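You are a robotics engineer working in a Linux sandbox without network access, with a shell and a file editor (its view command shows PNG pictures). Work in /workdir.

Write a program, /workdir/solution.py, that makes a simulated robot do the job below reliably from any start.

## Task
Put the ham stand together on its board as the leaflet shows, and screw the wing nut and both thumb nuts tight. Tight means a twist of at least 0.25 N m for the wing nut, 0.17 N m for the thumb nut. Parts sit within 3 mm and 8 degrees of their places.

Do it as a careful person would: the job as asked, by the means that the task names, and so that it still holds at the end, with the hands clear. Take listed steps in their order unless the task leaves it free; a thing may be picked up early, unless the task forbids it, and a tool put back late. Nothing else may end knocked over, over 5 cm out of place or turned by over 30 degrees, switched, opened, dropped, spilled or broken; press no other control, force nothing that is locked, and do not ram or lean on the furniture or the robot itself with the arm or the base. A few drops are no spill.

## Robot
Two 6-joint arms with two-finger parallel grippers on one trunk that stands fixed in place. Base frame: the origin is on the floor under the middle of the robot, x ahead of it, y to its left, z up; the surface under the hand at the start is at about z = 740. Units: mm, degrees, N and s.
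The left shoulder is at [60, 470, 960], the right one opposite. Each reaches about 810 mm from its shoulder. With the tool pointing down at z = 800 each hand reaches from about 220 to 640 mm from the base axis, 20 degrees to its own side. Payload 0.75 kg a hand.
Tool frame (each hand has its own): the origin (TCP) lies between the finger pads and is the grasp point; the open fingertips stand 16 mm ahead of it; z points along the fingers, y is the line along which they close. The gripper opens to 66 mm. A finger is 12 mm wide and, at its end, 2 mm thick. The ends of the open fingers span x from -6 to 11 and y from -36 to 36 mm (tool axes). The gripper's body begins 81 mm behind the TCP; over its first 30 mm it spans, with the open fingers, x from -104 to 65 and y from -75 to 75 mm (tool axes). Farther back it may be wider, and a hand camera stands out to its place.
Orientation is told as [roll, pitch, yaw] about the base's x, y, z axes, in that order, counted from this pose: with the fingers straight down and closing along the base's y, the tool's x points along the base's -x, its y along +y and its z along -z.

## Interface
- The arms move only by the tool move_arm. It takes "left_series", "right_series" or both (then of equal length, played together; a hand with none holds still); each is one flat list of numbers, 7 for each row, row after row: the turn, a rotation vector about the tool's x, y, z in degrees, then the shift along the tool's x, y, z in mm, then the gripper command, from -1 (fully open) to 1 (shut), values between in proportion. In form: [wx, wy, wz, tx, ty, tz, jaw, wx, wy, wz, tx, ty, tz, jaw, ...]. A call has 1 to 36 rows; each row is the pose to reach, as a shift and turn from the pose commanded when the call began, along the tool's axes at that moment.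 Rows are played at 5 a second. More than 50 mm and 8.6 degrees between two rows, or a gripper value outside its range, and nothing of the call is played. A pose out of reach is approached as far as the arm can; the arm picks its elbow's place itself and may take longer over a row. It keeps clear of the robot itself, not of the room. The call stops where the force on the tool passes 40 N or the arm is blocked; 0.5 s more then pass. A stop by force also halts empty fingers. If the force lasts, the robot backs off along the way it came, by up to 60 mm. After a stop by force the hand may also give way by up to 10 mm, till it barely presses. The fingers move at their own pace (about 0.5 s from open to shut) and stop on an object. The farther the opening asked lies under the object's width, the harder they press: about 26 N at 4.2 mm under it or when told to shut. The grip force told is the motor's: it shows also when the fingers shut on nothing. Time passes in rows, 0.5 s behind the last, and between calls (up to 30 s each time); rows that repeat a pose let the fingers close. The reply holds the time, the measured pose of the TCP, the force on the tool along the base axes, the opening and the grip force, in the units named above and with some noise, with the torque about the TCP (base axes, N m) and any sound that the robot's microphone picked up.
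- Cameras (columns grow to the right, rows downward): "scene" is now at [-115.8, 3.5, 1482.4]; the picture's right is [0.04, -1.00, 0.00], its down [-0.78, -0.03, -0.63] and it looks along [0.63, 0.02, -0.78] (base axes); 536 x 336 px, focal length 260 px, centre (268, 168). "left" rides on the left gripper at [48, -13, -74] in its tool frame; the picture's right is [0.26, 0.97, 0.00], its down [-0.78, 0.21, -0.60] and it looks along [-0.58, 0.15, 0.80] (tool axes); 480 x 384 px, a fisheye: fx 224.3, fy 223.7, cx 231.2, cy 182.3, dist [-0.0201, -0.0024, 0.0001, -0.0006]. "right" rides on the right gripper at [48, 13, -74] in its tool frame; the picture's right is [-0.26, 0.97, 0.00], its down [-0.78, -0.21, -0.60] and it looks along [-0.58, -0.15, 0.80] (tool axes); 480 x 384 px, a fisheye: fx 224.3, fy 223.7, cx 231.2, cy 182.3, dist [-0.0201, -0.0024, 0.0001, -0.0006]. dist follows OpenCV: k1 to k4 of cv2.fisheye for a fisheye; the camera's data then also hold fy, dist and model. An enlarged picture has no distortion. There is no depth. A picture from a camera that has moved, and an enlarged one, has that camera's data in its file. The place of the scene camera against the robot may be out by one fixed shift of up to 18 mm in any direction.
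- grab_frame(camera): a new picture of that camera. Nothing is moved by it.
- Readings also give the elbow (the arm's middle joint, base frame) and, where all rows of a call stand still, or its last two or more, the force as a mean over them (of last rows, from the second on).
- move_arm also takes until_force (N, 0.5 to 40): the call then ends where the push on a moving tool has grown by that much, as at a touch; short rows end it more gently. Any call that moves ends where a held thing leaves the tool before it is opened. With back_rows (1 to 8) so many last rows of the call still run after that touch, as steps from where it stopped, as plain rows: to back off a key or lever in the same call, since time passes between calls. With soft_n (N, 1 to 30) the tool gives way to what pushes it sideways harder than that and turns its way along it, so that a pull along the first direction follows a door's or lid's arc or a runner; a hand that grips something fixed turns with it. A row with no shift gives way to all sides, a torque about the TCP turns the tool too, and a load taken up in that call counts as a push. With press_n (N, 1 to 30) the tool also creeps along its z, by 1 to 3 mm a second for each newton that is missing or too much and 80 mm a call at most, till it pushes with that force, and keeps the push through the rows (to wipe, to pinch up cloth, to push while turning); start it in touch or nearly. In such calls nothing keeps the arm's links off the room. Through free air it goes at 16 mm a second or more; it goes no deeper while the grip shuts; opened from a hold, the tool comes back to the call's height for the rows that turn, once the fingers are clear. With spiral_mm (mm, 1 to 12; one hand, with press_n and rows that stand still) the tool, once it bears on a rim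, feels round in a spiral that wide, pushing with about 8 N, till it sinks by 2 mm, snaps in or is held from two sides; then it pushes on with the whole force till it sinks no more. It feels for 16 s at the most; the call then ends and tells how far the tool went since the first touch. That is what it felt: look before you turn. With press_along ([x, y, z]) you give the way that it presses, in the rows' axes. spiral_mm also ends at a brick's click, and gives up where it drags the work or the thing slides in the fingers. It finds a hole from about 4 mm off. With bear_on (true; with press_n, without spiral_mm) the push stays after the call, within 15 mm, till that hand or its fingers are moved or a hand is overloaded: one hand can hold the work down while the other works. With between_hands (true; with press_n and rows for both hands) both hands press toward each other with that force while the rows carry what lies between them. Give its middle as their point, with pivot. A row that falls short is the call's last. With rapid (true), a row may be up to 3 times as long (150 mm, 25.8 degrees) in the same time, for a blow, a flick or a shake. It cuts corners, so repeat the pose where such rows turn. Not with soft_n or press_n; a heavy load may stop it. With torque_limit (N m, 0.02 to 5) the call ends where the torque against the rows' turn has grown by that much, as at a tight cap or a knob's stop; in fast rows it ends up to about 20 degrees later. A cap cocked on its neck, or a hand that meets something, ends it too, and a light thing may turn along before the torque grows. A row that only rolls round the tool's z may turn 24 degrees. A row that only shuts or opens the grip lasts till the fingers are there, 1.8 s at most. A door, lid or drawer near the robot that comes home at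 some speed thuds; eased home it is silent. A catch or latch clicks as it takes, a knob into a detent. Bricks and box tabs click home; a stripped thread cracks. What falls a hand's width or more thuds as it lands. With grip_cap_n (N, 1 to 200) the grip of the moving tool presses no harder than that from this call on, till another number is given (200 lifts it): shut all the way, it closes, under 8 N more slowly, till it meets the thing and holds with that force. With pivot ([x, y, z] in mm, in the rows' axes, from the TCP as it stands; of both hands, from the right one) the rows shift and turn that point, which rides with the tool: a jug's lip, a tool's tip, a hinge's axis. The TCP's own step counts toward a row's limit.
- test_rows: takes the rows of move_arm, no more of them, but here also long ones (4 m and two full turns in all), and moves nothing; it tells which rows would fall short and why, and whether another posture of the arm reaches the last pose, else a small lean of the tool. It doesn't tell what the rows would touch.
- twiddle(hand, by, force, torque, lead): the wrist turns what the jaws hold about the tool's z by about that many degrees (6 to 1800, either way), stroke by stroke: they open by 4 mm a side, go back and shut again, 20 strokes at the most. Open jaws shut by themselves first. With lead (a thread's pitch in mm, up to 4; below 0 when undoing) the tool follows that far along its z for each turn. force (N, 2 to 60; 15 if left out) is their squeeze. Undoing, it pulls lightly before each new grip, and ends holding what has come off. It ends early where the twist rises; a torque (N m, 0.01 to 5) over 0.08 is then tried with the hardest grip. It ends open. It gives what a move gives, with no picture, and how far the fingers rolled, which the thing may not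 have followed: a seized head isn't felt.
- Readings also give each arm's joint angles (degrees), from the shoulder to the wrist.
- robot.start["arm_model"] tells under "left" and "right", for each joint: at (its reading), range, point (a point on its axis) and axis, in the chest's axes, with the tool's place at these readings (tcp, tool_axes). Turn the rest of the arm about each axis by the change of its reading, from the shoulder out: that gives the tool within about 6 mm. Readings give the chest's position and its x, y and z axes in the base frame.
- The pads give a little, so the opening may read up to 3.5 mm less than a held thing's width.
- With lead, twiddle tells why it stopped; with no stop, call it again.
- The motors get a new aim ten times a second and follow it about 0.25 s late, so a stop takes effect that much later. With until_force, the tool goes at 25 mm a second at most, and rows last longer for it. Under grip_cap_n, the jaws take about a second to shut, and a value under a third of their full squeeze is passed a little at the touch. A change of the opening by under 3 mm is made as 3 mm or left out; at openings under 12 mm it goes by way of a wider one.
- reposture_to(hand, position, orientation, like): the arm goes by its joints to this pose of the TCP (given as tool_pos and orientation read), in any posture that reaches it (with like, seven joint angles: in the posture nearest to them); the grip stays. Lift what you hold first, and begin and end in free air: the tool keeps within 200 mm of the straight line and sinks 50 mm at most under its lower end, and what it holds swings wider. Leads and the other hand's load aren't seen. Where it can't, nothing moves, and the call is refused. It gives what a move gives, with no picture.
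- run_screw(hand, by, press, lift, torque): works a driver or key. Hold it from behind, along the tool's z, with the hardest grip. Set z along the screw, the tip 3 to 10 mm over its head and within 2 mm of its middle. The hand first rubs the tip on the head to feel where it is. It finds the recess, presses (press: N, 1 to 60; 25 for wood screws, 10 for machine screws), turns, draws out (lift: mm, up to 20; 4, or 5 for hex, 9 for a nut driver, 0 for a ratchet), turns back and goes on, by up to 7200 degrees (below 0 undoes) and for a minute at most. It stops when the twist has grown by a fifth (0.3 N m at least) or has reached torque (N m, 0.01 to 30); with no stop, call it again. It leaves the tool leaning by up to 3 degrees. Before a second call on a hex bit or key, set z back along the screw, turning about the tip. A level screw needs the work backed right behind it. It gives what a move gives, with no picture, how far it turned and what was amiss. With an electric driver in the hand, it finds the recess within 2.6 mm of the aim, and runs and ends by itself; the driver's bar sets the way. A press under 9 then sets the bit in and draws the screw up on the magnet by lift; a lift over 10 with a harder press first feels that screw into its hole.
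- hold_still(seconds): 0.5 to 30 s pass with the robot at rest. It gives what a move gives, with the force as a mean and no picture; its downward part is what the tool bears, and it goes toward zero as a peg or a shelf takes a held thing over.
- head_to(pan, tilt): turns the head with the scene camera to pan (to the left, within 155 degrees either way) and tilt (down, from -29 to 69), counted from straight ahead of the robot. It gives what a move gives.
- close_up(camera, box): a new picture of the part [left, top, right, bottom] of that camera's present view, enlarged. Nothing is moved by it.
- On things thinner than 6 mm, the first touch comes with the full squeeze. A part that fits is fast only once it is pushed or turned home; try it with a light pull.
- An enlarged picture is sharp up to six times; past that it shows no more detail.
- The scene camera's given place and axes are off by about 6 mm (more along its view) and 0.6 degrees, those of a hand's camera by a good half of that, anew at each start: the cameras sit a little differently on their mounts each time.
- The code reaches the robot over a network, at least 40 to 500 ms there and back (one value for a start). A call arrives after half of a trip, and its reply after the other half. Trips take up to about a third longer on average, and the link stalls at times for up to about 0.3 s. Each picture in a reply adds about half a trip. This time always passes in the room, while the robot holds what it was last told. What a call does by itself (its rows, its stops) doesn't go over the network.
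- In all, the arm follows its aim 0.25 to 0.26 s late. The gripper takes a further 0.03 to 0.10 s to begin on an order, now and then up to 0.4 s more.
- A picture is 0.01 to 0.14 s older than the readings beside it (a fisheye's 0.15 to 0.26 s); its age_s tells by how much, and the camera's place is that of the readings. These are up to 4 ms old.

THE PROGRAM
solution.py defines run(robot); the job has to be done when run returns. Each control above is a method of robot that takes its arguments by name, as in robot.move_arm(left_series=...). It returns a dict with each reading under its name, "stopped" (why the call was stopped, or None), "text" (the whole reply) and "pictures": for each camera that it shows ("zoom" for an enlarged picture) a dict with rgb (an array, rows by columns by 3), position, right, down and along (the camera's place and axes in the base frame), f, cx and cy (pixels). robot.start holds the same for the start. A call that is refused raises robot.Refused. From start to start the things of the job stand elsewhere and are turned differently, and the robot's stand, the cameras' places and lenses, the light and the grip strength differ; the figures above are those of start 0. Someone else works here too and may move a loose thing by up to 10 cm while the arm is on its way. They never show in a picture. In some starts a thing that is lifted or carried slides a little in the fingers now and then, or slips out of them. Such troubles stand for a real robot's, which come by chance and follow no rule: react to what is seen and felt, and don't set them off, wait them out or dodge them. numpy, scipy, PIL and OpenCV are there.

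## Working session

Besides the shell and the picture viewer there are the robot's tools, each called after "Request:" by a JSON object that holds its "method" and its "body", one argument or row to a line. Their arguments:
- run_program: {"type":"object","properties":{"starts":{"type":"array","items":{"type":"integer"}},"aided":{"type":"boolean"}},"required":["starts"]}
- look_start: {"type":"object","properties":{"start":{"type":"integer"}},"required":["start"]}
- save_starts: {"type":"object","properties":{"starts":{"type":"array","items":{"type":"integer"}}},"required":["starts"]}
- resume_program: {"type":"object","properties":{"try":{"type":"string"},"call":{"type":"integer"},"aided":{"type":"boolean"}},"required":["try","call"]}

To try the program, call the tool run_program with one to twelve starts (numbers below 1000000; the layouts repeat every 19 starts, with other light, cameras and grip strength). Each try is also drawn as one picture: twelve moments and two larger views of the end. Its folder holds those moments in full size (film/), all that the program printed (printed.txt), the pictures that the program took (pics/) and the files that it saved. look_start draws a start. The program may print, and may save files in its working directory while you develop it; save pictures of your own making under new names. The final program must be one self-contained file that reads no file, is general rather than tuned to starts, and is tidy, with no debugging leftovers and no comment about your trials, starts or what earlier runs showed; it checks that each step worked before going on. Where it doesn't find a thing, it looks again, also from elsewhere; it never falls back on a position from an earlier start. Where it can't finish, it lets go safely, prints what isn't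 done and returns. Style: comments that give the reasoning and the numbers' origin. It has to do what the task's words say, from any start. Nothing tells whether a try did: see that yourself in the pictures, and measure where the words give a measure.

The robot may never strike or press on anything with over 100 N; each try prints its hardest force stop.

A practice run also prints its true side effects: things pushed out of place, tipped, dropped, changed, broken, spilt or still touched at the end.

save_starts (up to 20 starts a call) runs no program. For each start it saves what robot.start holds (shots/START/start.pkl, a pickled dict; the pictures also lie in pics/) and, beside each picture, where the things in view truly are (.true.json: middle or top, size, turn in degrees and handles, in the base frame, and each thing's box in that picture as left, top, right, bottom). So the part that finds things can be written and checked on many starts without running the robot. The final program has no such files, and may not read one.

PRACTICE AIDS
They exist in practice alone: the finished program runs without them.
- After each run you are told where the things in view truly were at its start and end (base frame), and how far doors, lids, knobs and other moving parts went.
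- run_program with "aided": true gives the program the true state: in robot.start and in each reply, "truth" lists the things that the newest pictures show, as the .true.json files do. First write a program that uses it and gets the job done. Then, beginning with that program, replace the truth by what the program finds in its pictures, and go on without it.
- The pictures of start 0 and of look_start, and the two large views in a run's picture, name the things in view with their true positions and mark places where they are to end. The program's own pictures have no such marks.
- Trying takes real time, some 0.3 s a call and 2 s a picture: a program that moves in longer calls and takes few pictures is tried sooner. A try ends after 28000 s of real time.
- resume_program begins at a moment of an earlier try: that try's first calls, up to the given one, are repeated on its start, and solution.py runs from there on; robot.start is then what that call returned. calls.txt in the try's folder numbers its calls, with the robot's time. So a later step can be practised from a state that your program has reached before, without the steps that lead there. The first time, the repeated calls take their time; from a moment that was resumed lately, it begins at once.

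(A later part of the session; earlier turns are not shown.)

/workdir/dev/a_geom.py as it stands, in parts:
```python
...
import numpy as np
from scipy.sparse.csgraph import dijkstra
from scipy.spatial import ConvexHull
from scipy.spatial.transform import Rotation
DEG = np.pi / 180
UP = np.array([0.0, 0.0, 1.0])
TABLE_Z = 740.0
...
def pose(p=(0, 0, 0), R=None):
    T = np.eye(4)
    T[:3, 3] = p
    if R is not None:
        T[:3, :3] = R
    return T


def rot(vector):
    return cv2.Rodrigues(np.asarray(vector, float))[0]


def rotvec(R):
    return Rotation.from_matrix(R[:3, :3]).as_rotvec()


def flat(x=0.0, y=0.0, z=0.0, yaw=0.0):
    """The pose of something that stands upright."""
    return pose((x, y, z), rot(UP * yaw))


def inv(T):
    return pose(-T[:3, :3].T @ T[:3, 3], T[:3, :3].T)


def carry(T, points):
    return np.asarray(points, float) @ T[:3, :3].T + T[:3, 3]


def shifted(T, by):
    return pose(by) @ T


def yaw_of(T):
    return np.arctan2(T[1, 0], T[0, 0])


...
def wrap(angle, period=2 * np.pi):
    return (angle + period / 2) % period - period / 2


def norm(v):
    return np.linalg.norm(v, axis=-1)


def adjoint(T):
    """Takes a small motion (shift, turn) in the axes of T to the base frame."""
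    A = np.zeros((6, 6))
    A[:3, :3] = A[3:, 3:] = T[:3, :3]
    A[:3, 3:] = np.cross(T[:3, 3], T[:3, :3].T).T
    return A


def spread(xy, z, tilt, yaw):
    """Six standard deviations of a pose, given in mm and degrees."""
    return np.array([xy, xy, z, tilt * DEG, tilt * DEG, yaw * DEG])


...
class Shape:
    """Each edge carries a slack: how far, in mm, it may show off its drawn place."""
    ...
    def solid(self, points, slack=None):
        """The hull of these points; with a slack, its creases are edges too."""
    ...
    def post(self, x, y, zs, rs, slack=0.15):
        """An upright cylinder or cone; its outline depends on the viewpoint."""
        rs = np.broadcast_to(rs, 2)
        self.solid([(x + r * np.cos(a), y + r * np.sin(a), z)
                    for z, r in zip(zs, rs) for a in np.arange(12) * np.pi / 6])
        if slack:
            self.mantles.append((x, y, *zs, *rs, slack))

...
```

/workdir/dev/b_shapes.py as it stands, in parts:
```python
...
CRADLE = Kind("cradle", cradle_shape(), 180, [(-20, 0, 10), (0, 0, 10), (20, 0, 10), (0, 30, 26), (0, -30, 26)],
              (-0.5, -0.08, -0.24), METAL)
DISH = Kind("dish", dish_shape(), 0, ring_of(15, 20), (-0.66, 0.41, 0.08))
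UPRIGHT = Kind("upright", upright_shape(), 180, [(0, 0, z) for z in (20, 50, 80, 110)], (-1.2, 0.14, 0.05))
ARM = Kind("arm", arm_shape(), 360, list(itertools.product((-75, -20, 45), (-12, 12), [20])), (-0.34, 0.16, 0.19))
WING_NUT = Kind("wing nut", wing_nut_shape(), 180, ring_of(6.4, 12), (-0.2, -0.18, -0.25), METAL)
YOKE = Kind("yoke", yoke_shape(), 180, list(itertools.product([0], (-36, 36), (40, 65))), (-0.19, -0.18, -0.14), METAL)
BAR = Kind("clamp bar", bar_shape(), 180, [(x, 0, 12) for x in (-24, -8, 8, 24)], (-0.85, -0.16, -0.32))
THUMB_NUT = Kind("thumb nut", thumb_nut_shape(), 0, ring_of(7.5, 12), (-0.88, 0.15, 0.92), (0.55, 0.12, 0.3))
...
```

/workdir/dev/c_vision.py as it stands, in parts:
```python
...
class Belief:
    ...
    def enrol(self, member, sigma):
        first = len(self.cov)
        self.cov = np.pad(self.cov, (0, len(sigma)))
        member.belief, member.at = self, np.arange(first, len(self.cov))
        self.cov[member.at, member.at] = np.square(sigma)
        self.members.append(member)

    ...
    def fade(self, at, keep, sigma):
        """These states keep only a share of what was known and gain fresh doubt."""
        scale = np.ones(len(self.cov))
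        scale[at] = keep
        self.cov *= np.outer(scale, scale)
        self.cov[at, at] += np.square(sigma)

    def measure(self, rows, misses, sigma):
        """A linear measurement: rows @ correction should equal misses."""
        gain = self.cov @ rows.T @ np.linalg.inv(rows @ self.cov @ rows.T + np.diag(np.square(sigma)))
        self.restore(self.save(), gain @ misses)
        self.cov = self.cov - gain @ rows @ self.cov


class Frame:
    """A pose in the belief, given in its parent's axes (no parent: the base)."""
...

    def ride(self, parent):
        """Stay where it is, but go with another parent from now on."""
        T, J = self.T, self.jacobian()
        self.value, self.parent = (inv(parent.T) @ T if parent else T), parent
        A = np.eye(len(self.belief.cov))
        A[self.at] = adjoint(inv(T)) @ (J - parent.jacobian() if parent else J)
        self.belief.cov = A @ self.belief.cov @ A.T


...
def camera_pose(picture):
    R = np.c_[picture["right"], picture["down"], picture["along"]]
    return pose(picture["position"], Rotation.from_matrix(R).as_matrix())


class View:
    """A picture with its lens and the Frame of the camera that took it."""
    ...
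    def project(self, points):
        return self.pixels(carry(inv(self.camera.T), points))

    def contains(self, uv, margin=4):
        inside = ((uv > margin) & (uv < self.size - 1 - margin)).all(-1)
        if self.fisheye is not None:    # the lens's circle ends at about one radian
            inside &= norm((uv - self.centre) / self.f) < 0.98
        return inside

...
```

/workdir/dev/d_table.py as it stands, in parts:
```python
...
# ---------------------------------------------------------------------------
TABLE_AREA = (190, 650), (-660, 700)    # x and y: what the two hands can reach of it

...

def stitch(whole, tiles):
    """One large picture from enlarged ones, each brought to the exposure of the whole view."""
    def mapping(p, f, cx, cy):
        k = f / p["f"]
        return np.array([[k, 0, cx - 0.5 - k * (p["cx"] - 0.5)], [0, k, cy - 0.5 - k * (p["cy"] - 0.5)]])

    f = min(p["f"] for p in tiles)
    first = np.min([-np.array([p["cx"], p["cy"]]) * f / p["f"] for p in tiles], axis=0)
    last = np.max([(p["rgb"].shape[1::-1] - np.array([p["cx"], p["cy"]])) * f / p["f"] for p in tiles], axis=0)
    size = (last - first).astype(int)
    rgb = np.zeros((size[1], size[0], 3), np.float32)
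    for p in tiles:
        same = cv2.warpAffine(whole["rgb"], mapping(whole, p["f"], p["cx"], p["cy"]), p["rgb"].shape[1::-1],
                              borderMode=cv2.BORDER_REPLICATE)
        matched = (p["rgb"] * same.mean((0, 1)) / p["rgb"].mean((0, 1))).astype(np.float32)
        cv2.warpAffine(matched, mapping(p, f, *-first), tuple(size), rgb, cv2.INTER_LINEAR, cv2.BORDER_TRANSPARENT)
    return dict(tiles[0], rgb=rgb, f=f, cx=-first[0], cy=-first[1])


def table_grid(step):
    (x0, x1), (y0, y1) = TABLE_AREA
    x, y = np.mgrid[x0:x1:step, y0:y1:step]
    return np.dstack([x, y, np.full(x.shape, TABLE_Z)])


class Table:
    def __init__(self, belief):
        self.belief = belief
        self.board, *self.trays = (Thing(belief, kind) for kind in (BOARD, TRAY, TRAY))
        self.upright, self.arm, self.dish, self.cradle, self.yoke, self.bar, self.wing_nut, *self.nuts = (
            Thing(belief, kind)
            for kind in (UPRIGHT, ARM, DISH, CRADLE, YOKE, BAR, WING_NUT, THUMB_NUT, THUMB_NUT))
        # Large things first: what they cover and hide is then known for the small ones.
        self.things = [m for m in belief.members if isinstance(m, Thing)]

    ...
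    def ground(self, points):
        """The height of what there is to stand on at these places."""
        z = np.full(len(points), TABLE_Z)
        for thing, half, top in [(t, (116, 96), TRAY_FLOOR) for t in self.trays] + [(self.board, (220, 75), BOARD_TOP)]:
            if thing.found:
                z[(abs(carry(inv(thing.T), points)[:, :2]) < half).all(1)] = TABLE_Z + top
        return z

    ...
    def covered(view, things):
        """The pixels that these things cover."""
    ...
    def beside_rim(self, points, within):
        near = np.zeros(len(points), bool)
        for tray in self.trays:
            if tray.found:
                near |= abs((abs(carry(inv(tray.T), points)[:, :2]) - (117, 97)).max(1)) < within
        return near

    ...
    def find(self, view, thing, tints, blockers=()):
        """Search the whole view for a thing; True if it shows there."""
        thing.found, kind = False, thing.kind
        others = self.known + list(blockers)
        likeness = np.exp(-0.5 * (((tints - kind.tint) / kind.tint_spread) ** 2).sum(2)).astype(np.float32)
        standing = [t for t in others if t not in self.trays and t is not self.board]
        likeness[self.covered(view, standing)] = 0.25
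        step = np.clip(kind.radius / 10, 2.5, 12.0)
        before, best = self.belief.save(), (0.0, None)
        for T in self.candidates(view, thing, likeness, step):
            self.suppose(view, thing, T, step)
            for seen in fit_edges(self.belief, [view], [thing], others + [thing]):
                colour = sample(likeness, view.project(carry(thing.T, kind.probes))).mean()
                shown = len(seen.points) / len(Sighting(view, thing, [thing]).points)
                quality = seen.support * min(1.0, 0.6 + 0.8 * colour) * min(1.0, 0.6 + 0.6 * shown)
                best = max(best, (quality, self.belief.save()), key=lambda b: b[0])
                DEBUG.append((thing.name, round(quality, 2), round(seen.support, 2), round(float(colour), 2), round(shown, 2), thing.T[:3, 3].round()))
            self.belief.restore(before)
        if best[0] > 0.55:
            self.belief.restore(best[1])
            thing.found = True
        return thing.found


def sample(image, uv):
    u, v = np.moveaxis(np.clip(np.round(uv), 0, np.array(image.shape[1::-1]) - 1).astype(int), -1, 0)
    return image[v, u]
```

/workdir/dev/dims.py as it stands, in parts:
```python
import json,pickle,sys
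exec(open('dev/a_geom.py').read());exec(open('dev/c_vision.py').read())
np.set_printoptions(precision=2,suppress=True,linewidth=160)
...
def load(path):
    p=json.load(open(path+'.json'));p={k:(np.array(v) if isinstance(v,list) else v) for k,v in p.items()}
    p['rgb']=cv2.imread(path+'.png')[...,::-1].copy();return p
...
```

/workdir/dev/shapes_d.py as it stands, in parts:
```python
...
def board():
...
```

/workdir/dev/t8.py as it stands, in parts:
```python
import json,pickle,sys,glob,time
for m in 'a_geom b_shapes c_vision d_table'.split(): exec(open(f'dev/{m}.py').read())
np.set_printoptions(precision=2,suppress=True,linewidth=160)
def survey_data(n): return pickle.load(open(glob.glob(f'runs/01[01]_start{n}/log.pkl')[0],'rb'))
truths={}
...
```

View /tmp/m.png

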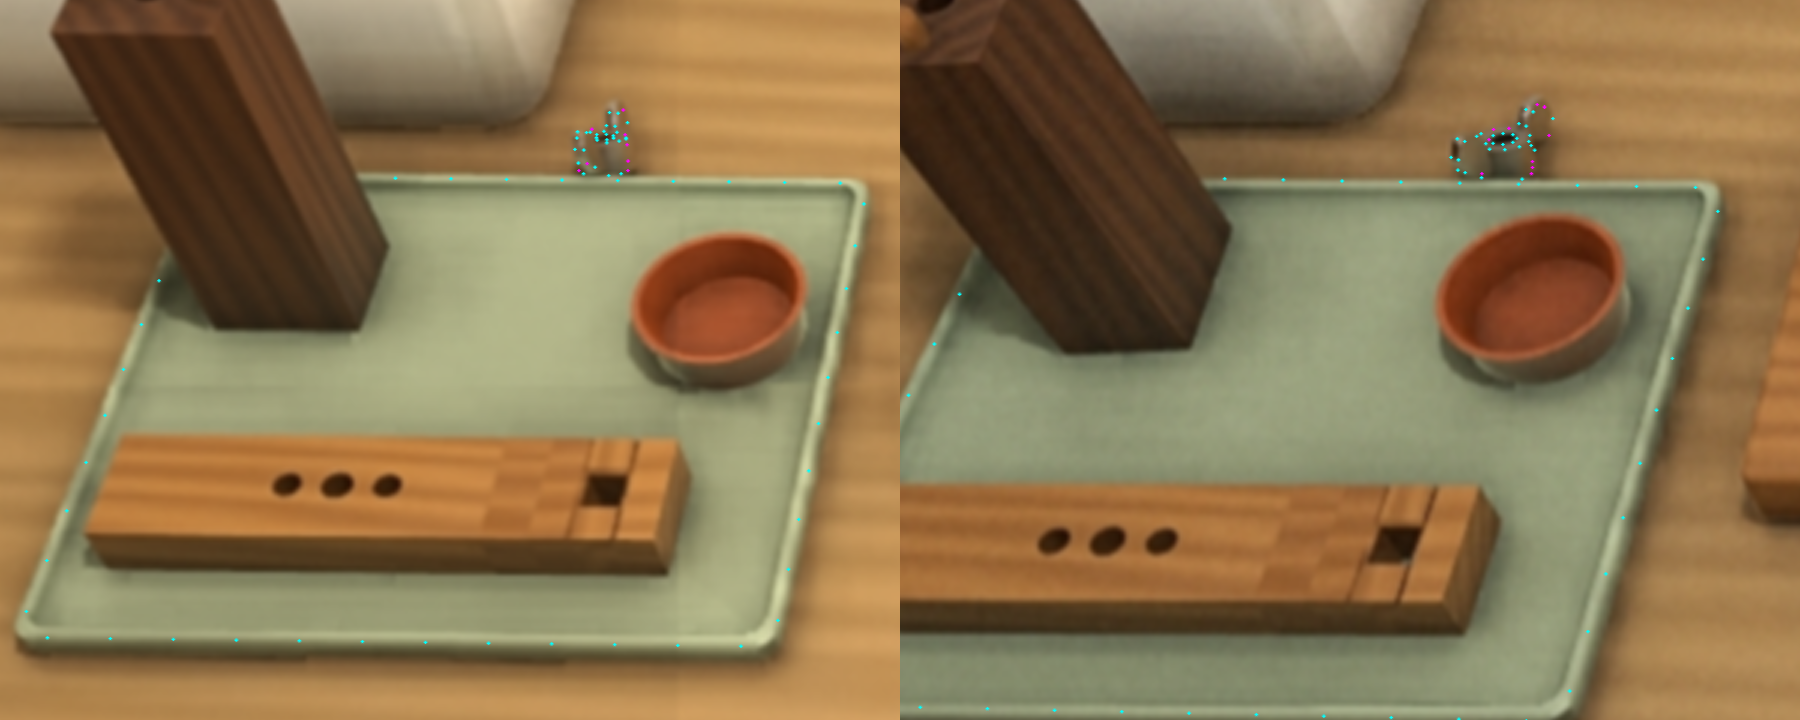

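```bash
cd /workdir
cat > dev/e_hand.py <<'E'


# ---------------------------------------------------------------------------
# The arms. Link lengths and limits are those of robot.start["arm_model"].
# ---------------------------------------------------------------------------
AXES = np.array([(0, 0, 1), (0, 1, 0), (0, 1, 0), (1, 0, 0), (0, 1, 0), (1, 0, 0)], float)
LINKS = np.array([(0, 0, 0), (0, 0, 0), (59.55, 0, 300), (200, 0, 0), (100, 0, 0), (104.7, 0, 0)])
FLANGE_TO_TCP = pose((95.05, 0, 0), rot((0, 90 * DEG, 0)))
UPPER_ARM, FOREARM, WRIST_TO_TCP = norm(LINKS[2]), 300.0, 199.75
# Kept off the stops, off the stretched elbow (-79) and off the straight wrist (0).
LOWEST, HIGHEST = np.radians([(-120, -95, -62, -150, 12, -170), (120, 64, 82, 150, 120, 170)])
DOWN = np.diag([-1.0, 1.0, -1.0])   # the tool's axes at orientation [0, 0, 0]
FULL_OPENING, FINGERTIP = 66.0, 16.0
# Measured by moving each joint to and fro: it stops short of its aim by FRICTION
# and hangs beyond it by SAG.
FRICTION = np.radians([0.32, 0.7, 0.42, 0.3, 0.3, 0.45])
SAG = np.radians([0.0, 0.35, 0.1, 0.0, 0.1, 0.0])


def chain(shoulder, q):
    """The frames of the six links, then the tool's."""
    frames = [pose(shoulder)]
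    for axis, link, angle in zip(AXES, LINKS, q):
        frames.append(frames[-1] @ pose(link, rot(axis * angle)))
    return frames[1:] + [frames[-1] @ FLANGE_TO_TCP]


def joint_angles(shoulder, T):
    """The joint angles for a tool pose, elbow up. Out of reach gives the stretched arm."""
    wrist = T[:3, 3] - WRIST_TO_TCP * T[:3, 2] - shoulder
    d, offset = norm(wrist), np.arctan2(LINKS[2, 0], LINKS[2, 2])
    at_shoulder = np.arccos(np.clip((UPPER_ARM ** 2 + d ** 2 - FOREARM ** 2) / (2 * UPPER_ARM * d), -1, 1))
    at_elbow = np.arccos(np.clip((UPPER_ARM ** 2 + FOREARM ** 2 - d ** 2) / (2 * UPPER_ARM * FOREARM), -1, 1))
    q0 = np.arctan2(wrist[1], wrist[0])
    q1 = np.pi / 2 - np.arctan2(wrist[2], norm(wrist[:2])) - at_shoulder - offset
    q2 = np.pi / 2 + offset - at_elbow
    M = (rot(UP * q0) @ rot((0, q1 + q2, 0))).T @ T[:3, :3] @ FLANGE_TO_TCP[:3, :3].T
    return np.array([q0, q1, q2, np.arctan2(M[1, 0], -M[2, 0]), np.arccos(np.clip(M[0, 0], -1, 1)),
                     np.arctan2(M[0, 1], M[0, 2])])


def joint_margin(q):
    return min((q - LOWEST).min(), (HIGHEST - q).min())


def between(A, B, share):
    return pose(A[:3, 3] + share * (B[:3, 3] - A[:3, 3]), A[:3, :3] @ rot(share * rotvec(inv(A) @ B)))


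def gap(A, B):
    """Distance in mm and angle in degrees between two poses."""
    return norm(A[:3, 3] - B[:3, 3]), norm(rotvec(inv(A) @ B)) / DEG


def finger_corners(opening, side, depths):
    """A finger is a wedge; these slopes were fitted to its outline in the hand's camera."""
    return [(k * (5.1 + 0.21 * d), side * (opening / 2 + y), FINGERTIP - d)
            for d in depths for k in (-1, 1) for y in (0, 1.3 + 0.48 * d)]


# The gripper's body as boxes in the tool's axes: rail, hand camera, bracket, motor.
GRIPPER_BOXES = (((-34, 34), (-75, 75), (-120, -81)), ((34, 62), (-26, 26), (-125, -62)),
                 ((-104, -34), (-28, 28), (-150, -81)), ((-30, 30), (-30, 30), (-200, -120)))


def gripper_shape(opening):
    s = Shape()
    for side in (-1, 1):
        s.solid(finger_corners(opening, side, (0, 55)))
        s.box((-18, 18), side * (opening / 2 + np.array([0, 28])), (-81, FINGERTIP - 55))
    for box in GRIPPER_BOXES[:1] + GRIPPER_BOXES[2:]:
        s.box(*box)
    return s


class Body:
    """Something that only hides or is in the way."""

    def __init__(self, T, shape, veil=0.0):
        self.T, self.shape, self.veil = T, shape, veil


class Stopped(Exception):
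    """A move ended early: the arm met something, or lost what it held."""


class Hand:
    """An arm as a frame of the belief. Its states are the errors of its joint readings:
    a fixed offset, a give under its own weight, and a rest that changes as it moves."""
    OFFSET = np.radians([0.7, 0.9, 0.9, 2.0, 2.0, 3.5])
    GIVE = np.radians([0.4, 0.4])
    REST = np.radians([0.1, 0.1, 0.12, 0.25, 0.25, 0.3])

    def __init__(self, robot, belief, side):
        self.robot, self.side, self.sign = robot, side, 1 if side == "left" else -1
        start = robot.start
        self.shoulder = np.add(start["chest position"], start["arm_model"][side]["point"][1])
        self.value, self.q = np.zeros(14), None
        belief.enrol(self, np.r_[self.OFFSET, self.GIVE, self.REST])
        self.read(start)
        self.aim, self.way = self.reading, np.zeros(6)
        self.opening, self.held = FULL_OPENING, None
        self.mount = inv(self.reading) @ camera_pose(start["pictures"][side])
        self.camera = Frame(belief, self.mount, spread(2.5, 2.5, 0.35, 0.35), parent=self)
        self.lens = View(start["pictures"][side], self.camera)

    def nudge(self, d):
        self.value = self.value + d

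    def error_basis(self, q):
        """How the joints' errors follow from the states; the give goes with each lever."""
        fore = np.cos(q[1] + q[2])
        levers = np.zeros((6, 2))
        levers[1, 0], levers[2, 1] = 0.6 * fore + 0.8 * np.sin(q[1] + 0.2), fore
        return np.c_[np.eye(6), levers, np.eye(6)]

    @property
    def true_q(self):
        return self.q + self.error_basis(self.q) @ self.value

    @property
    def T(self):
        key = (self.q.tobytes(), self.value.tobytes())
        if key != self.known_pose[0]:
            self.known_pose = key, chain(self.shoulder, self.true_q)[-1]
        return self.known_pose[1]

    known_pose = (None, None)

    def jacobian(self):
        frames = chain(self.shoulder, self.true_q)
        turns = np.array([F[:3, :3] @ axis for F, axis in zip(frames, AXES)])
        twists = np.c_[np.cross([F[:3, 3] for F in frames[:6]], turns), turns].T
        J = np.zeros((6, len(self.belief.cov)))
        J[:, self.at] = twists @ self.error_basis(self.q)
        return J

    def joints_for(self, T):
        """What the joints will read when the tool truly is at T."""
        q = joint_angles(self.shoulder, T)
        return q - self.error_basis(q) @ self.value

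    def read(self, reply):
        turn = Rotation.from_euler("xyz", reply[self.side + "_orientation"], degrees=True).as_matrix()
        self.width = reply[self.side + "_grip_width"]
        self.take_reading(pose(reply[self.side + "_tool_pos"], turn @ DOWN))

    def take_reading(self, T):
        q = joint_angles(self.shoulder, T)
        if self.q is not None:      # the rest is new after a move of some 30 degrees
            keep = np.exp(-(abs(q - self.q) + 0.3 * abs(q - self.q).max()) / (30 * DEG))
            self.belief.fade(self.at[8:], keep, self.REST * np.sqrt(1 - keep ** 2))
            self.value = np.r_[self.value[:8], self.value[8:] * keep]
        self.reading, self.q = T, q

    def bodies(self):
        """What of this arm may hide things from a camera."""
        frames, forearm = chain(self.shoulder, self.true_q), Shape()
        forearm.box((-30, 320), (-32, 32), (-32, 32))
        return [Body(self.T, gripper_shape(self.width), 1.5), Body(frames[2], forearm, 5.0)]

    # --- Motion. The robot doesn't tell its aim, so it is tracked here. ---
    def aims_along(self, path):
        """Aims that lead each joint by its friction, in the way that it moves."""
        aims, last = [], self.q
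        for q in path:
            moving = abs(q - last) > 0.1 * DEG
            self.way, last = np.where(moving, np.sign(q - last), self.way), np.where(moving, q, last)
            aims.append(chain(self.shoulder, q + self.way * FRICTION - SAG)[-1])
        return aims

    def rows_through(self, aims, pace):
        """Fill in rows so that none is longer than pace mm or pace / 5 degrees."""
        rows, last = [], self.aim
        for aim in aims:
            mm, degrees = gap(last, aim)
            n = int(max(mm / pace, degrees / min(8.0, 1 + pace / 5))) + 1
            rows += [between(last, aim, (k + 1) / n) for k in range(n)]
            last = aim
        return rows

    def series(self, rows):
        jaw = 1 - 2 * self.opening / FULL_OPENING
        steps = [inv(self.aim) @ row for row in rows]
        return [float(x) for D in steps for x in (*rotvec(D) / DEG, *D[:3, 3], jaw)]

    def anchor(self, slack=0.0):
        """At rest in free air the aim leads the reading by the friction: let the tracked aim
        agree with that. Whatever a move fell short by is thus made up for in the next."""
        lead = wrap(joint_angles(self.shoulder, self.aim) - self.q) + SAG
        expected = self.way * FRICTION
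        lead = expected + np.clip(lead - expected, -slack * FRICTION, slack * FRICTION)
        self.aim = chain(self.shoulder, self.q + lead - SAG)[-1]

    def play(self, aims, pace=30.0, **options):
        return play_together({self: aims}, pace, **options)

    def grip(self, opening):
        self.opening = float(np.clip(opening, 0, FULL_OPENING))
        self.play([self.aim] * 2)

    def joint_line(self, start, goal, step=2.0):
        n = int(abs(goal - start).max() / (step * DEG)) + 1
        return [start + (goal - start) * (k + 1) / n for k in range(n)]

    def line(self, start, goal, step):
        n = int(max(gap(start, goal)[0] / step, gap(start, goal)[1] / 5)) + 1
        return [self.joints_for(between(start, goal, (k + 1) / n)) for k in range(n)]

    def glide(self, goal, pace=15.0, start=None, **options):
        """Move the tool along a straight line."""
        path = self.line(self.T if start is None else start, goal, 0.9 * pace)
        return self.play(self.aims_along(path), pace, **options)

    def arrive(self, goal, rise=0.0, tolerance=0.6, tries=4):
        """Come down to a pose exactly, from rise mm above it.

        Friction leaves a plain move some millimetres off, but the same approach repeats to
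        half a millimetre if every joint comes from the same side. So the joints are wound
        back, the approach is rehearsed, and what it missed by is added to the next."""
        top, target = shifted(goal, UP * rise), self.joints_for(goal)
        way = np.where(self.joints_for(shifted(goal, UP * -1)) >= target, 1.0, -1.0)
        for _ in range(tries):
            over = self.joints_for(top)
            path = self.line(self.T, top, 12)[:-1] if gap(self.T, top)[0] > 12 else []
            path += [over - way * WIND_BACK * share for share in (1, 1, 0.6, 0.3, 0.1, 0)]
            aims = self.aims_along(path + (self.line(top, goal, 6) if rise else []))
            self.play(aims + aims[-1:], 20.0)
            self.anchor()
            miss = self.miss(goal)
            note("arrive", self.side, (self.T[:3, 3] - goal[:3, 3]).round(1), round(gap(self.T, goal)[1], 2), level=2)  # DEV
            if miss < tolerance:
                break
        return miss

    def miss(self, goal):
        """How far the fingertips, or the underside of what they hold, are off their place."""
        point = self.held.value[:3, 3] if self.held else UP * FINGERTIP
        return norm((carry(self.T, point) - carry(goal, point)) * (1, 1, 0.6)) + 0.2 * gap(self.T, goal)[1]


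WIND_BACK = np.radians([0.6, 1.0, 0.8, 1.2, 1.2, 1.5])


def play_together(aims, pace, **options):
    """Play the hands' aims, in as many calls as it takes. Returns the last reply."""
    rows = {hand: hand.rows_through(poses, pace) for hand, poses in aims.items()}
    count = max(map(len, rows.values()))
    rows = {hand: r + r[-1:] * (count - len(r)) for hand, r in rows.items()}
    done = 0
    while done < count:
        n = 1   # a call has 36 rows at most, and its turns must stay under a half turn
        while n < min(36, count - done) and all(gap(h.aim, r[done + n])[1] < 165 for h, r in rows.items()):
            n += 1
        series = {hand.side + "_series": hand.series(r[done:done + n]) for hand, r in rows.items()}
        reply = next(iter(aims)).robot.move_arm(**series, **options)
        done += n
        for hand, r in rows.items():
            hand.read(reply)
            hand.aim = r[done - 1]
            if reply["stopped"]:
                hand.way = np.zeros(6)
                hand.anchor()
        if reply["stopped"]:
            raise Stopped(reply["stopped"])
    return reply
E
cat > dev/f_plan.py <<'E'


# ---------------------------------------------------------------------------
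# Keeping clear: points on the arm against the solids of everything else
# ---------------------------------------------------------------------------
def points_on_box(xs, ys, zs, step):
    axes = [np.linspace(min(a), max(a), int(abs(a[1] - a[0]) / step) + 2) for a in (xs, ys, zs)]
    points = np.array(list(itertools.product(*axes)))
    return points[((points == points.min(0)) | (points == points.max(0))).any(1)]


def points_on_shape(shape, step):
    """Points along every line between two corners of each solid."""
    points = []
    for corners in shape.corners:
        for a, b in itertools.combinations(corners, 2):
            points += list(np.linspace(a, b, int(norm(a - b) / step) + 2))
    points = np.array(points)
    return points[np.unique((points / (0.7 * step)).round(), axis=0, return_index=True)[1]]


BODY_POINTS = np.vstack([points_on_box(*box, 18) for box in GRIPPER_BOXES])


def gripper_spheres(opening):
    """Centres in the tool's axes and radii. The body keeps 6 mm more room than the fingers."""
    fingers = np.vstack([finger_corners(opening, side, (0, 4, 9, 15, 22, 30, 40, 50, 62, 75)) for side in (-1, 1)])
    fingers[:, 0] = np.clip(fingers[:, 0], -18, 18)
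    fingers[:, 1] = np.clip(fingers[:, 1], -opening / 2 - 28, opening / 2 + 28)
    fingers = np.vstack([fingers, fingers[::2] * (0, 1, 1), fingers[1::2] * (0, 1, 1)])
    return np.vstack([fingers, BODY_POINTS]), np.r_[np.zeros(len(fingers)), np.full(len(BODY_POINTS), 6.0)]


def robot_body(shoulder):
    """The table, the robot's deck and the arm's own foot, measured in the scene picture."""
    s = Shape()
    s.box((-500, 1500), (-1500, 1500), (0, TABLE_Z))
    s.box((-500, 150), (-700, 700), (0, 835))
    s.post(*shoulder[:2], (835, 900), 100, slack=0)
    s.post(*shoulder[:2], (900, 1020), 65, slack=0)
    return Body(np.eye(4), s)


class Room:
    """What one arm, with this opening and this load, has to keep clear of."""

    def __init__(self, hand, bodies, opening, load=None):
        self.hand = hand
        self.points, self.radii = gripper_spheres(opening)
        if load is not None:
            self.points, self.radii = np.vstack([self.points, load]), np.r_[self.radii, np.zeros(len(load))]
        self.solids = []
        for body in [robot_body(hand.shoulder)] + list(bodies):
            for planes, corners in zip(body.shape.solids, body.shape.corners):
                corners = carry(body.T, corners)
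                self.solids.append((planes @ inv(body.T), corners.min(0), corners.max(0)))
        self.low, self.high = (np.array([s[k] for s in self.solids]) for k in (1, 2))

    def gaps(self, q, within=30.0):
        """The room left toward each solid that is near, at these true joint angles."""
        frames = chain(self.hand.shoulder, q)
        forearm = carry(frames[2], np.outer(np.arange(50, 301, 25), (1, 0, 0)))
        points = np.vstack([carry(frames[-1], self.points), forearm])
        radii = np.r_[self.radii, np.full(len(forearm), 40.0)]
        near = (self.low < points.max(0) + 40 + within).all(1) & (self.high > points.min(0) - 40 - within).all(1)
        gaps = [within]
        for k in np.flatnonzero(near):
            planes, low, high = self.solids[k]
            outside = norm(np.maximum(0, np.maximum(low - points, points - high))) - radii
            some = outside < within
            if some.any():
                by_planes = (points[some] @ planes[:, :3].T + planes[:, 3]).max(1) - radii[some]
                gaps.append(np.where(outside[some] + radii[some] > 0, np.maximum(by_planes, outside[some]), by_planes).min())
        return np.array(gaps)

    def crowding(self, T, rise):
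        """The cost of coming down to a tool pose from rise mm above it; infinite on a touch."""
        cost = 0.0
        for lift in np.linspace(0, rise, int(rise / 35) + 2):
            gaps = self.gaps(joint_angles(self.hand.shoulder, shifted(T, UP * lift)), within=15.0)
            if gaps.min() < 0.7:
                return np.inf
            cost = max(cost, (6 / (gaps + 1) - 6 / 16).sum())
        return cost

    def route(self, start, goal, margin=18.0):
        """Joint angles from start to goal by way of raised and drawn-in poses, or None."""
        shoulder, nodes = self.hand.shoulder, [start, goal]
        for q in (start, goal):
            T = chain(shoulder, q)[-1]
            inward = (shoulder - T[:3, 3]) * (1, 1, 0)
            for share, z in itertools.product((0, 0.2, 0.45), (T[2, 3] + 30, T[2, 3] + 80, 980, 1060, 1140)):
                if z > T[2, 3] - 40:
                    nodes.append(joint_angles(shoulder, shifted(T, inward * share + UP * (z - T[2, 3]))))
        nodes = nodes[:2] + [q for q in nodes[2:] if joint_margin(q) > 0 and self.gaps(q).min() > margin]
        at_ends = [self.gaps(q).min() for q in (start, goal)]
        cost = norm((np.array(nodes)[:, None] - nodes) * (3, 3, 2, 1, 1, 0.5)) + 0.15
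        cost[1], cost[:, 0] = np.inf, np.inf
        clear = set()

        def is_clear(a, b):
            path = self.hand.joint_line(nodes[a], nodes[b], 2.5)
            for k in sorted(range(len(path)), key=lambda k: k % 4):
                # Next to a tight end the way need be no wider than it is there.
                needed = min(margin, *(room - 1 + abs(path[k] - q).max() / DEG for room, q in zip(at_ends, (start, goal))))
                if self.gaps(path[k], margin + 1).min() < needed:
                    return False
            return True

        while True:
            total, before = dijkstra(np.where(np.isinf(cost), 0, cost), indices=0, return_predecessors=True)
            if np.isinf(total[1]):
                return None
            way = [1]
            while way[0]:
                way.insert(0, before[way[0]])
            for edge in zip(way, way[1:]):
                if edge not in clear and not is_clear(*edge):
                    cost[edge] = np.inf
                    break
                clear.add(edge)
            else:
                return [nodes[k] for k in way]


# ---------------------------------------------------------------------------
# Grips. The jaws always close level; the tool may lean about that line.
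# ---------------------------------------------------------------------------
class Grip:
    def __init__(self, point, closing, width, lean, beyond, cost):
        """The pads meet the part at point, with the fingertips so far beyond it."""
        R = rot(UP * (closing - 90) * DEG) @ DOWN @ rot((0, lean * DEG, 0))
        self.pose = pose(np.array(point) - (FINGERTIP - beyond) * R[:, 2], R)
        self.width, self.lean = width, lean
        self.opening = min(FULL_OPENING, width + 14)
        # Leaning forward puts the hand's camera on top, where it sees what lies below.
        self.cost = cost + abs(lean) / (25 if lean > 0 else 12)


def grips(points, closings, width, leans, beyond, cost=0.0):
    return [Grip(p, c, width, lean, beyond, cost) for p in points for c in closings for lean in leans]


ALONG, ACROSS, ALL_ROUND = (0, 180), (90, 270), range(0, 360, 15)
SLIGHT, STEEP = (0, 12, -12, 24, -24, 36), (0, 15, 30, 45, 55, 65, 75, -20, -40)
GRIPS = {
    CRADLE: grips([(0, 21, 16), (0, -21, 16)], ALONG, 44, SLIGHT, 8)
    + grips([(31, 0, 7), (-31, 0, 7)], ACROSS, 24, SLIGHT, 4, cost=1.0),
    DISH: grips([(0, 0, 19)], ALL_ROUND, 58, SLIGHT, 9),
    UPRIGHT: grips([(0, 0, 122)], ACROSS, 40, STEEP, 14) + grips([(0, 0, 122)], ALONG, 50, STEEP, 14, cost=0.5),
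    ARM: grips([(0, 0, 11)], ACROSS, 40, SLIGHT, 8),
    WING_NUT: grips([(0, 0, 7)], ACROSS, 17, SLIGHT, 4.5) + grips([(0, 0, 13)], ALONG, 41, SLIGHT, 7, cost=1.0),
    YOKE: grips([(0, 36, 64), (0, -36, 64)], (70, 90, 110, 250, 270, 290), 11, STEEP, 10)
    + grips([(0, 0, 23)], ALONG, 15, [0], 3),
    BAR: grips([(0, 0, 7)], ACROSS, 20, SLIGHT, 4.5),
    THUMB_NUT: grips([(0, 0, 7)], ALL_ROUND, 24, SLIGHT, 4.5),
}


def turned_variants(kind, T):
    """All poses in which the part looks as it does at T."""
    period = kind.period or 30 * DEG
    return [T @ flat(yaw=k * period) for k in range(round(2 * np.pi / period))]


def strain(hand, T, rise):
    """The cost of the postures at a tool pose and rise mm above it; infinite out of reach."""
    margin = min(joint_margin(joint_angles(hand.shoulder, shifted(T, UP * lift))) for lift in (0, rise))
    return np.inf if margin < 0 else max(0.0, 1 - margin / (20 * DEG)) * 2
E
python3 - <<'E'
s=open('/workdir/dev/a_geom.py').read()
s=s.replace("from scipy.spatial import ConvexHull","from scipy.sparse.csgraph import dijkstra\nfrom scipy.spatial import ConvexHull")
open('/workdir/dev/a_geom.py','w').write(s)
E
```

```text
(no output)
```

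```bash
cd /workdir; python3 - <<'E'
s=open('dev/c_vision.py').read()
s=s.replace('''    def ride(self, parent):''','''    def turn(self, yaw):
        """Turn the frame's own axes about z."""
        self.value = self.value @ flat(yaw=yaw)
        A = np.eye(len(self.belief.cov))
        A[np.ix_(self.at, self.at)] = adjoint(flat(yaw=-yaw))
        self.belief.cov = A @ self.belief.cov @ A.T

    def ride(self, parent):''')
open('dev/c_vision.py','w').write(s)
s=open('dev/d_table.py').read()
s=s.replace("thing.T[:3, 3].round()))","thing.T[:3, 3].round()))  # DEV")
s=s.replace("        self.things = [m","        self.bare, self.clutter, self.edge = None, [], TABLE_AREA[0][0]\n        self.things = [m")
s=s.replace('''

def sample(image, uv):''','''
    def map_ground(self, view, tints):
        """Where the table is bare, where its near edge is, and what else stands on it."""
        grid = table_grid(5)
        uv = view.project(grid)
        light, red, yellow = np.moveaxis(sample(cv2.blur(tints, (3, 3)), uv), -1, 0)
        wood = (light > -0.55) & (abs(red) < 0.08) & (abs(yellow) < 0.12) & view.contains(uv)
        self.bare = cv2.distanceTransform(np.pad(wood, 1).astype(np.uint8), cv2.DIST_L2, 5)[1:-1, 1:-1] * 5
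        middle = abs(grid[0, :, 1]) < 150
        self.edge = grid[int(np.median((wood & (light > -0.3))[:, middle].argmax(0))), 0, 0] + 2
        # The leaflet and other pale things behind the work: a wall rises from where each
        # meets the table. Its height can't be seen, so the leaflet's is taken.
        pale = (yellow < -0.13) & (light > -0.9) & ~sample(self.covered(view, self.known), uv)
        pale = cv2.morphologyEx(pale.astype(np.uint8), cv2.MORPH_OPEN, np.ones((5, 5), np.uint8)) > 0
        pale &= np.cumsum(wood, axis=0) > 8     # with table before it, unlike the floor beside
        wall = Shape()
        for first in range(0, grid.shape[1], 8):
            rows = np.flatnonzero(pale[:, first:first + 8].any(1))
            if len(rows):
                x, y, _ = grid[rows[0], first]
                wall.box((x - 8, x + 150), (y - 10, y + 45), (TABLE_Z, TABLE_Z + 270))
        self.clutter = [Body(np.eye(4), wall)] if wall.solids else []

    def free_places(self, room):
        """Places on the bare table or a tray's floor with so much level room about them."""
        places = table_grid(5)[::3, ::3].reshape(-1, 3)
        places[:, 2] = self.ground(places)
        on_table = (places[:, 2] == TABLE_Z) & (self.bare[::3, ::3].ravel() > room)
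        on_tray = (places[:, 2] == TABLE_Z + TRAY_FLOOR) & ~self.beside_rim(places, room + 3)
        return places[on_table | on_tray]


def sample(image, uv):''')
body='''class Body:
    """Something that only hides or is in the way."""

    def __init__(self, T, shape, veil=0.0):
        self.T, self.shape, self.veil = T, shape, veil


'''
s=s.replace("def stitch(",body+"def stitch(").replace("(190, 650), (-660, 700)","(190, 700), (-660, 700)")
open('dev/d_table.py','w').write(s)
s=open('dev/e_hand.py').read().replace(body,'');open('dev/e_hand.py','w').write(s)
s=open('dev/f_plan.py').read()
s=s.replace("def __init__(self, point, closing, width, lean, beyond, cost):","def __init__(self, point, closing, width, lean, beyond, top, cost):")
s=s.replace('''so far beyond it."""''','''so far beyond it.
        There the part reaches up to top."""''')
s=s.replace("        self.opening = min(FULL_OPENING, width + 14)\n","        self.opening = min(FULL_OPENING, max(width + 14, 30))\n        self.rise = top + 8 - carry(self.pose, UP * FINGERTIP)[2]   # lifts the fingers clear of the part\n")
s=s.replace("def grips(points, closings, width, leans, beyond, cost=0.0):\n    return [Grip(p, c, width, lean, beyond, cost)","def grips(points, closings, width, leans, beyond, top, cost=0.0):\n    return [Grip(p, c, width, lean, beyond, top, cost)")
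a=s.index("GRIPS = {");b=s.index("def turned_variants")
s=s[:a]+'''GRIPS = {
    CRADLE: grips([(0, 21, 16), (0, -21, 16)], ALONG, 44, SLIGHT, 8, 34)
    + grips([(31, 0, 7), (-31, 0, 7)], ACROSS, 24, SLIGHT, 4, 20, cost=1.0),
    DISH: grips([(0, 0, 19)], ALL_ROUND, 58, SLIGHT, 9, 20),
    UPRIGHT: grips([(0, 0, 122)], ACROSS, 40, STEEP, 14, 152) + grips([(0, 0, 122)], ALONG, 50, STEEP, 14, 152, cost=0.5),
    ARM: grips([(0, 0, 11)], ACROSS, 40, SLIGHT, 8, 20),
    WING_NUT: grips([(0, 0, 7)], ACROSS, 17, SLIGHT, 4.5, 20) + grips([(0, 0, 13)], ALONG, 41, SLIGHT, 7, 20, cost=1.0),
    YOKE: grips([(0, 36, 64), (0, -36, 64)], (70, 90, 110, 250, 270, 290), 11, STEEP, 10, 104)
    + grips([(0, 0, 23)], ALONG, 15, [0], 3, 30),
    BAR: grips([(0, 0, 7)], ACROSS, 20, SLIGHT, 4.5, 12),
    THUMB_NUT: grips([(0, 0, 7)], ALL_ROUND, 24, SLIGHT, 4.5, 12),
}
# The board is drawn along by the foot of its rod and by a pin.
ROD_GRIPS = grips([(ROD_X, 0, 62)], ALL_ROUND, 8, (45, 55, 65), 9, ROD_TOP)
PIN_GRIPS = grips([(PINS_X - 35, 0, 35), (PINS_X + 35, 0, 35)], ALL_ROUND, 8, (0, 15, 30), 5.5, 42)


'''+s[b:]
s+='''

class Transfer:
    """A hand and a grip that take a thing from one pose to another."""

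    def __init__(self, cost, hand, grip, target):
        self.cost, self.hand, self.grip, self.target = cost, hand, grip, target


def plan_transfer(hands, shape, choices, source, targets, lift, bodies):
    """The cheapest Transfer to one of the targets, coming down from lift mm above; or None."""
    options = []
    for hand in hands:
        if max(norm(T[:3, 3] - hand.shoulder) for T in (source, targets[0])) > 950:
            continue
        for grip in choices:
            first = grip.cost + strain(hand, source @ grip.pose, grip.rise + LOOK_HEIGHT)
            if first < np.inf:
                options += [Transfer(first + strain(hand, T @ grip.pose, max(lift, grip.rise)), hand, grip, T)
                            for T in targets]
    best, rooms, at_source = None, {}, {}

    def crowding(option, T, rise):
        hand, grip = option.hand, option.grip
        key = hand, grip.opening, id(T)
        if key not in rooms:
            rooms[key] = Room(hand, bodies + [Body(T, shape)], grip.opening)
        return rooms[key].crowding(T @ grip.pose, rise)

    for option in sorted(options, key=lambda o: o.cost):
        limit = best.cost if best else np.inf
        if option.cost + 1.0 >= limit:      # the ground under the fingertips alone costs that much
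            break
        key = option.hand, option.grip
        if key not in at_source:
            at_source[key] = crowding(option, source, option.grip.rise + LOOK_HEIGHT)
        option.cost += at_source[key]
        if option.cost < limit:
            option.cost += crowding(option, option.target, option.grip.rise)
            best = option if option.cost < limit else best
    return best
'''
s=s.replace("class Grip:","LOOK_HEIGHT = 30.0      # the hand looks at a thing from so far above the end of its way\n\n\nclass Grip:")
open('dev/f_plan.py','w').write(s)
E
cat > dev/t9.py <<'E'
# cache finder results for planner tests, with the scene camera corrected by the true board pose
import json,pickle,sys,glob,time
for m in 'a_geom b_shapes c_vision d_table e_hand f_plan'.split(): exec(open(f'dev/{m}.py').read())
np.set_printoptions(precision=2,suppress=True,linewidth=160)
def survey_data(n): return pickle.load(open(glob.glob(f'runs/01[01]_start{n}/log.pkl')[0],'rb'))
for n in map(int,sys.argv[1:]):
    pics,truth,*_=survey_data(n+19);DEBUG=[]
    b=Belief();P=stitch(pics[0],pics[1:]);cam=Frame(b,camera_pose(P),spread(12,12,.6,.6));v=View(P,cam);tb=Table(b)
    tints=tb.tints(v);ok=[tb.find(v,th,tints) for th in tb.things]
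    t=[t for t in truth if 'board' in t['name']][0];J=tb.board.jacobian();p=tb.board.T[:3,3]
    R=np.vstack([(np.c_[np.eye(3),np.cross(p,np.eye(3))]@J)[:2],J[5]]);b.measure(R,np.r_[t['centre'][:2]-p[:2],wrap(t['yaw']*DEG-yaw_of(tb.board.T))],[.5,.5,.005])
    print(n,all(ok),flush=True)
    pickle.dump(([t.T for t in tb.things],cam.T,P),open(f'/tmp/found{n}.pkl','wb'))
E
export OMP_NUM_THREADS=1 OPENBLAS_NUM_THREADS=1; python3 dev/t9.py 0 1 2 3 4 5 6 7 8 > /tmp/a.txt 2>&1 & python3 dev/t9.py 9 10 11 12 13 14 15 16 17 18 >/tmp/b.txt 2>&1; wait; cat /tmp/a.txt /tmp/b.txt | tr '\n' ' '
```

```text
0 True 1 True 2 True 3 True 4 True 5 True 6 True 7 True 8 True 9 True 10 True 11 True 12 True 13 True 14 True 15 True 16 True 17 True 18 True 
```

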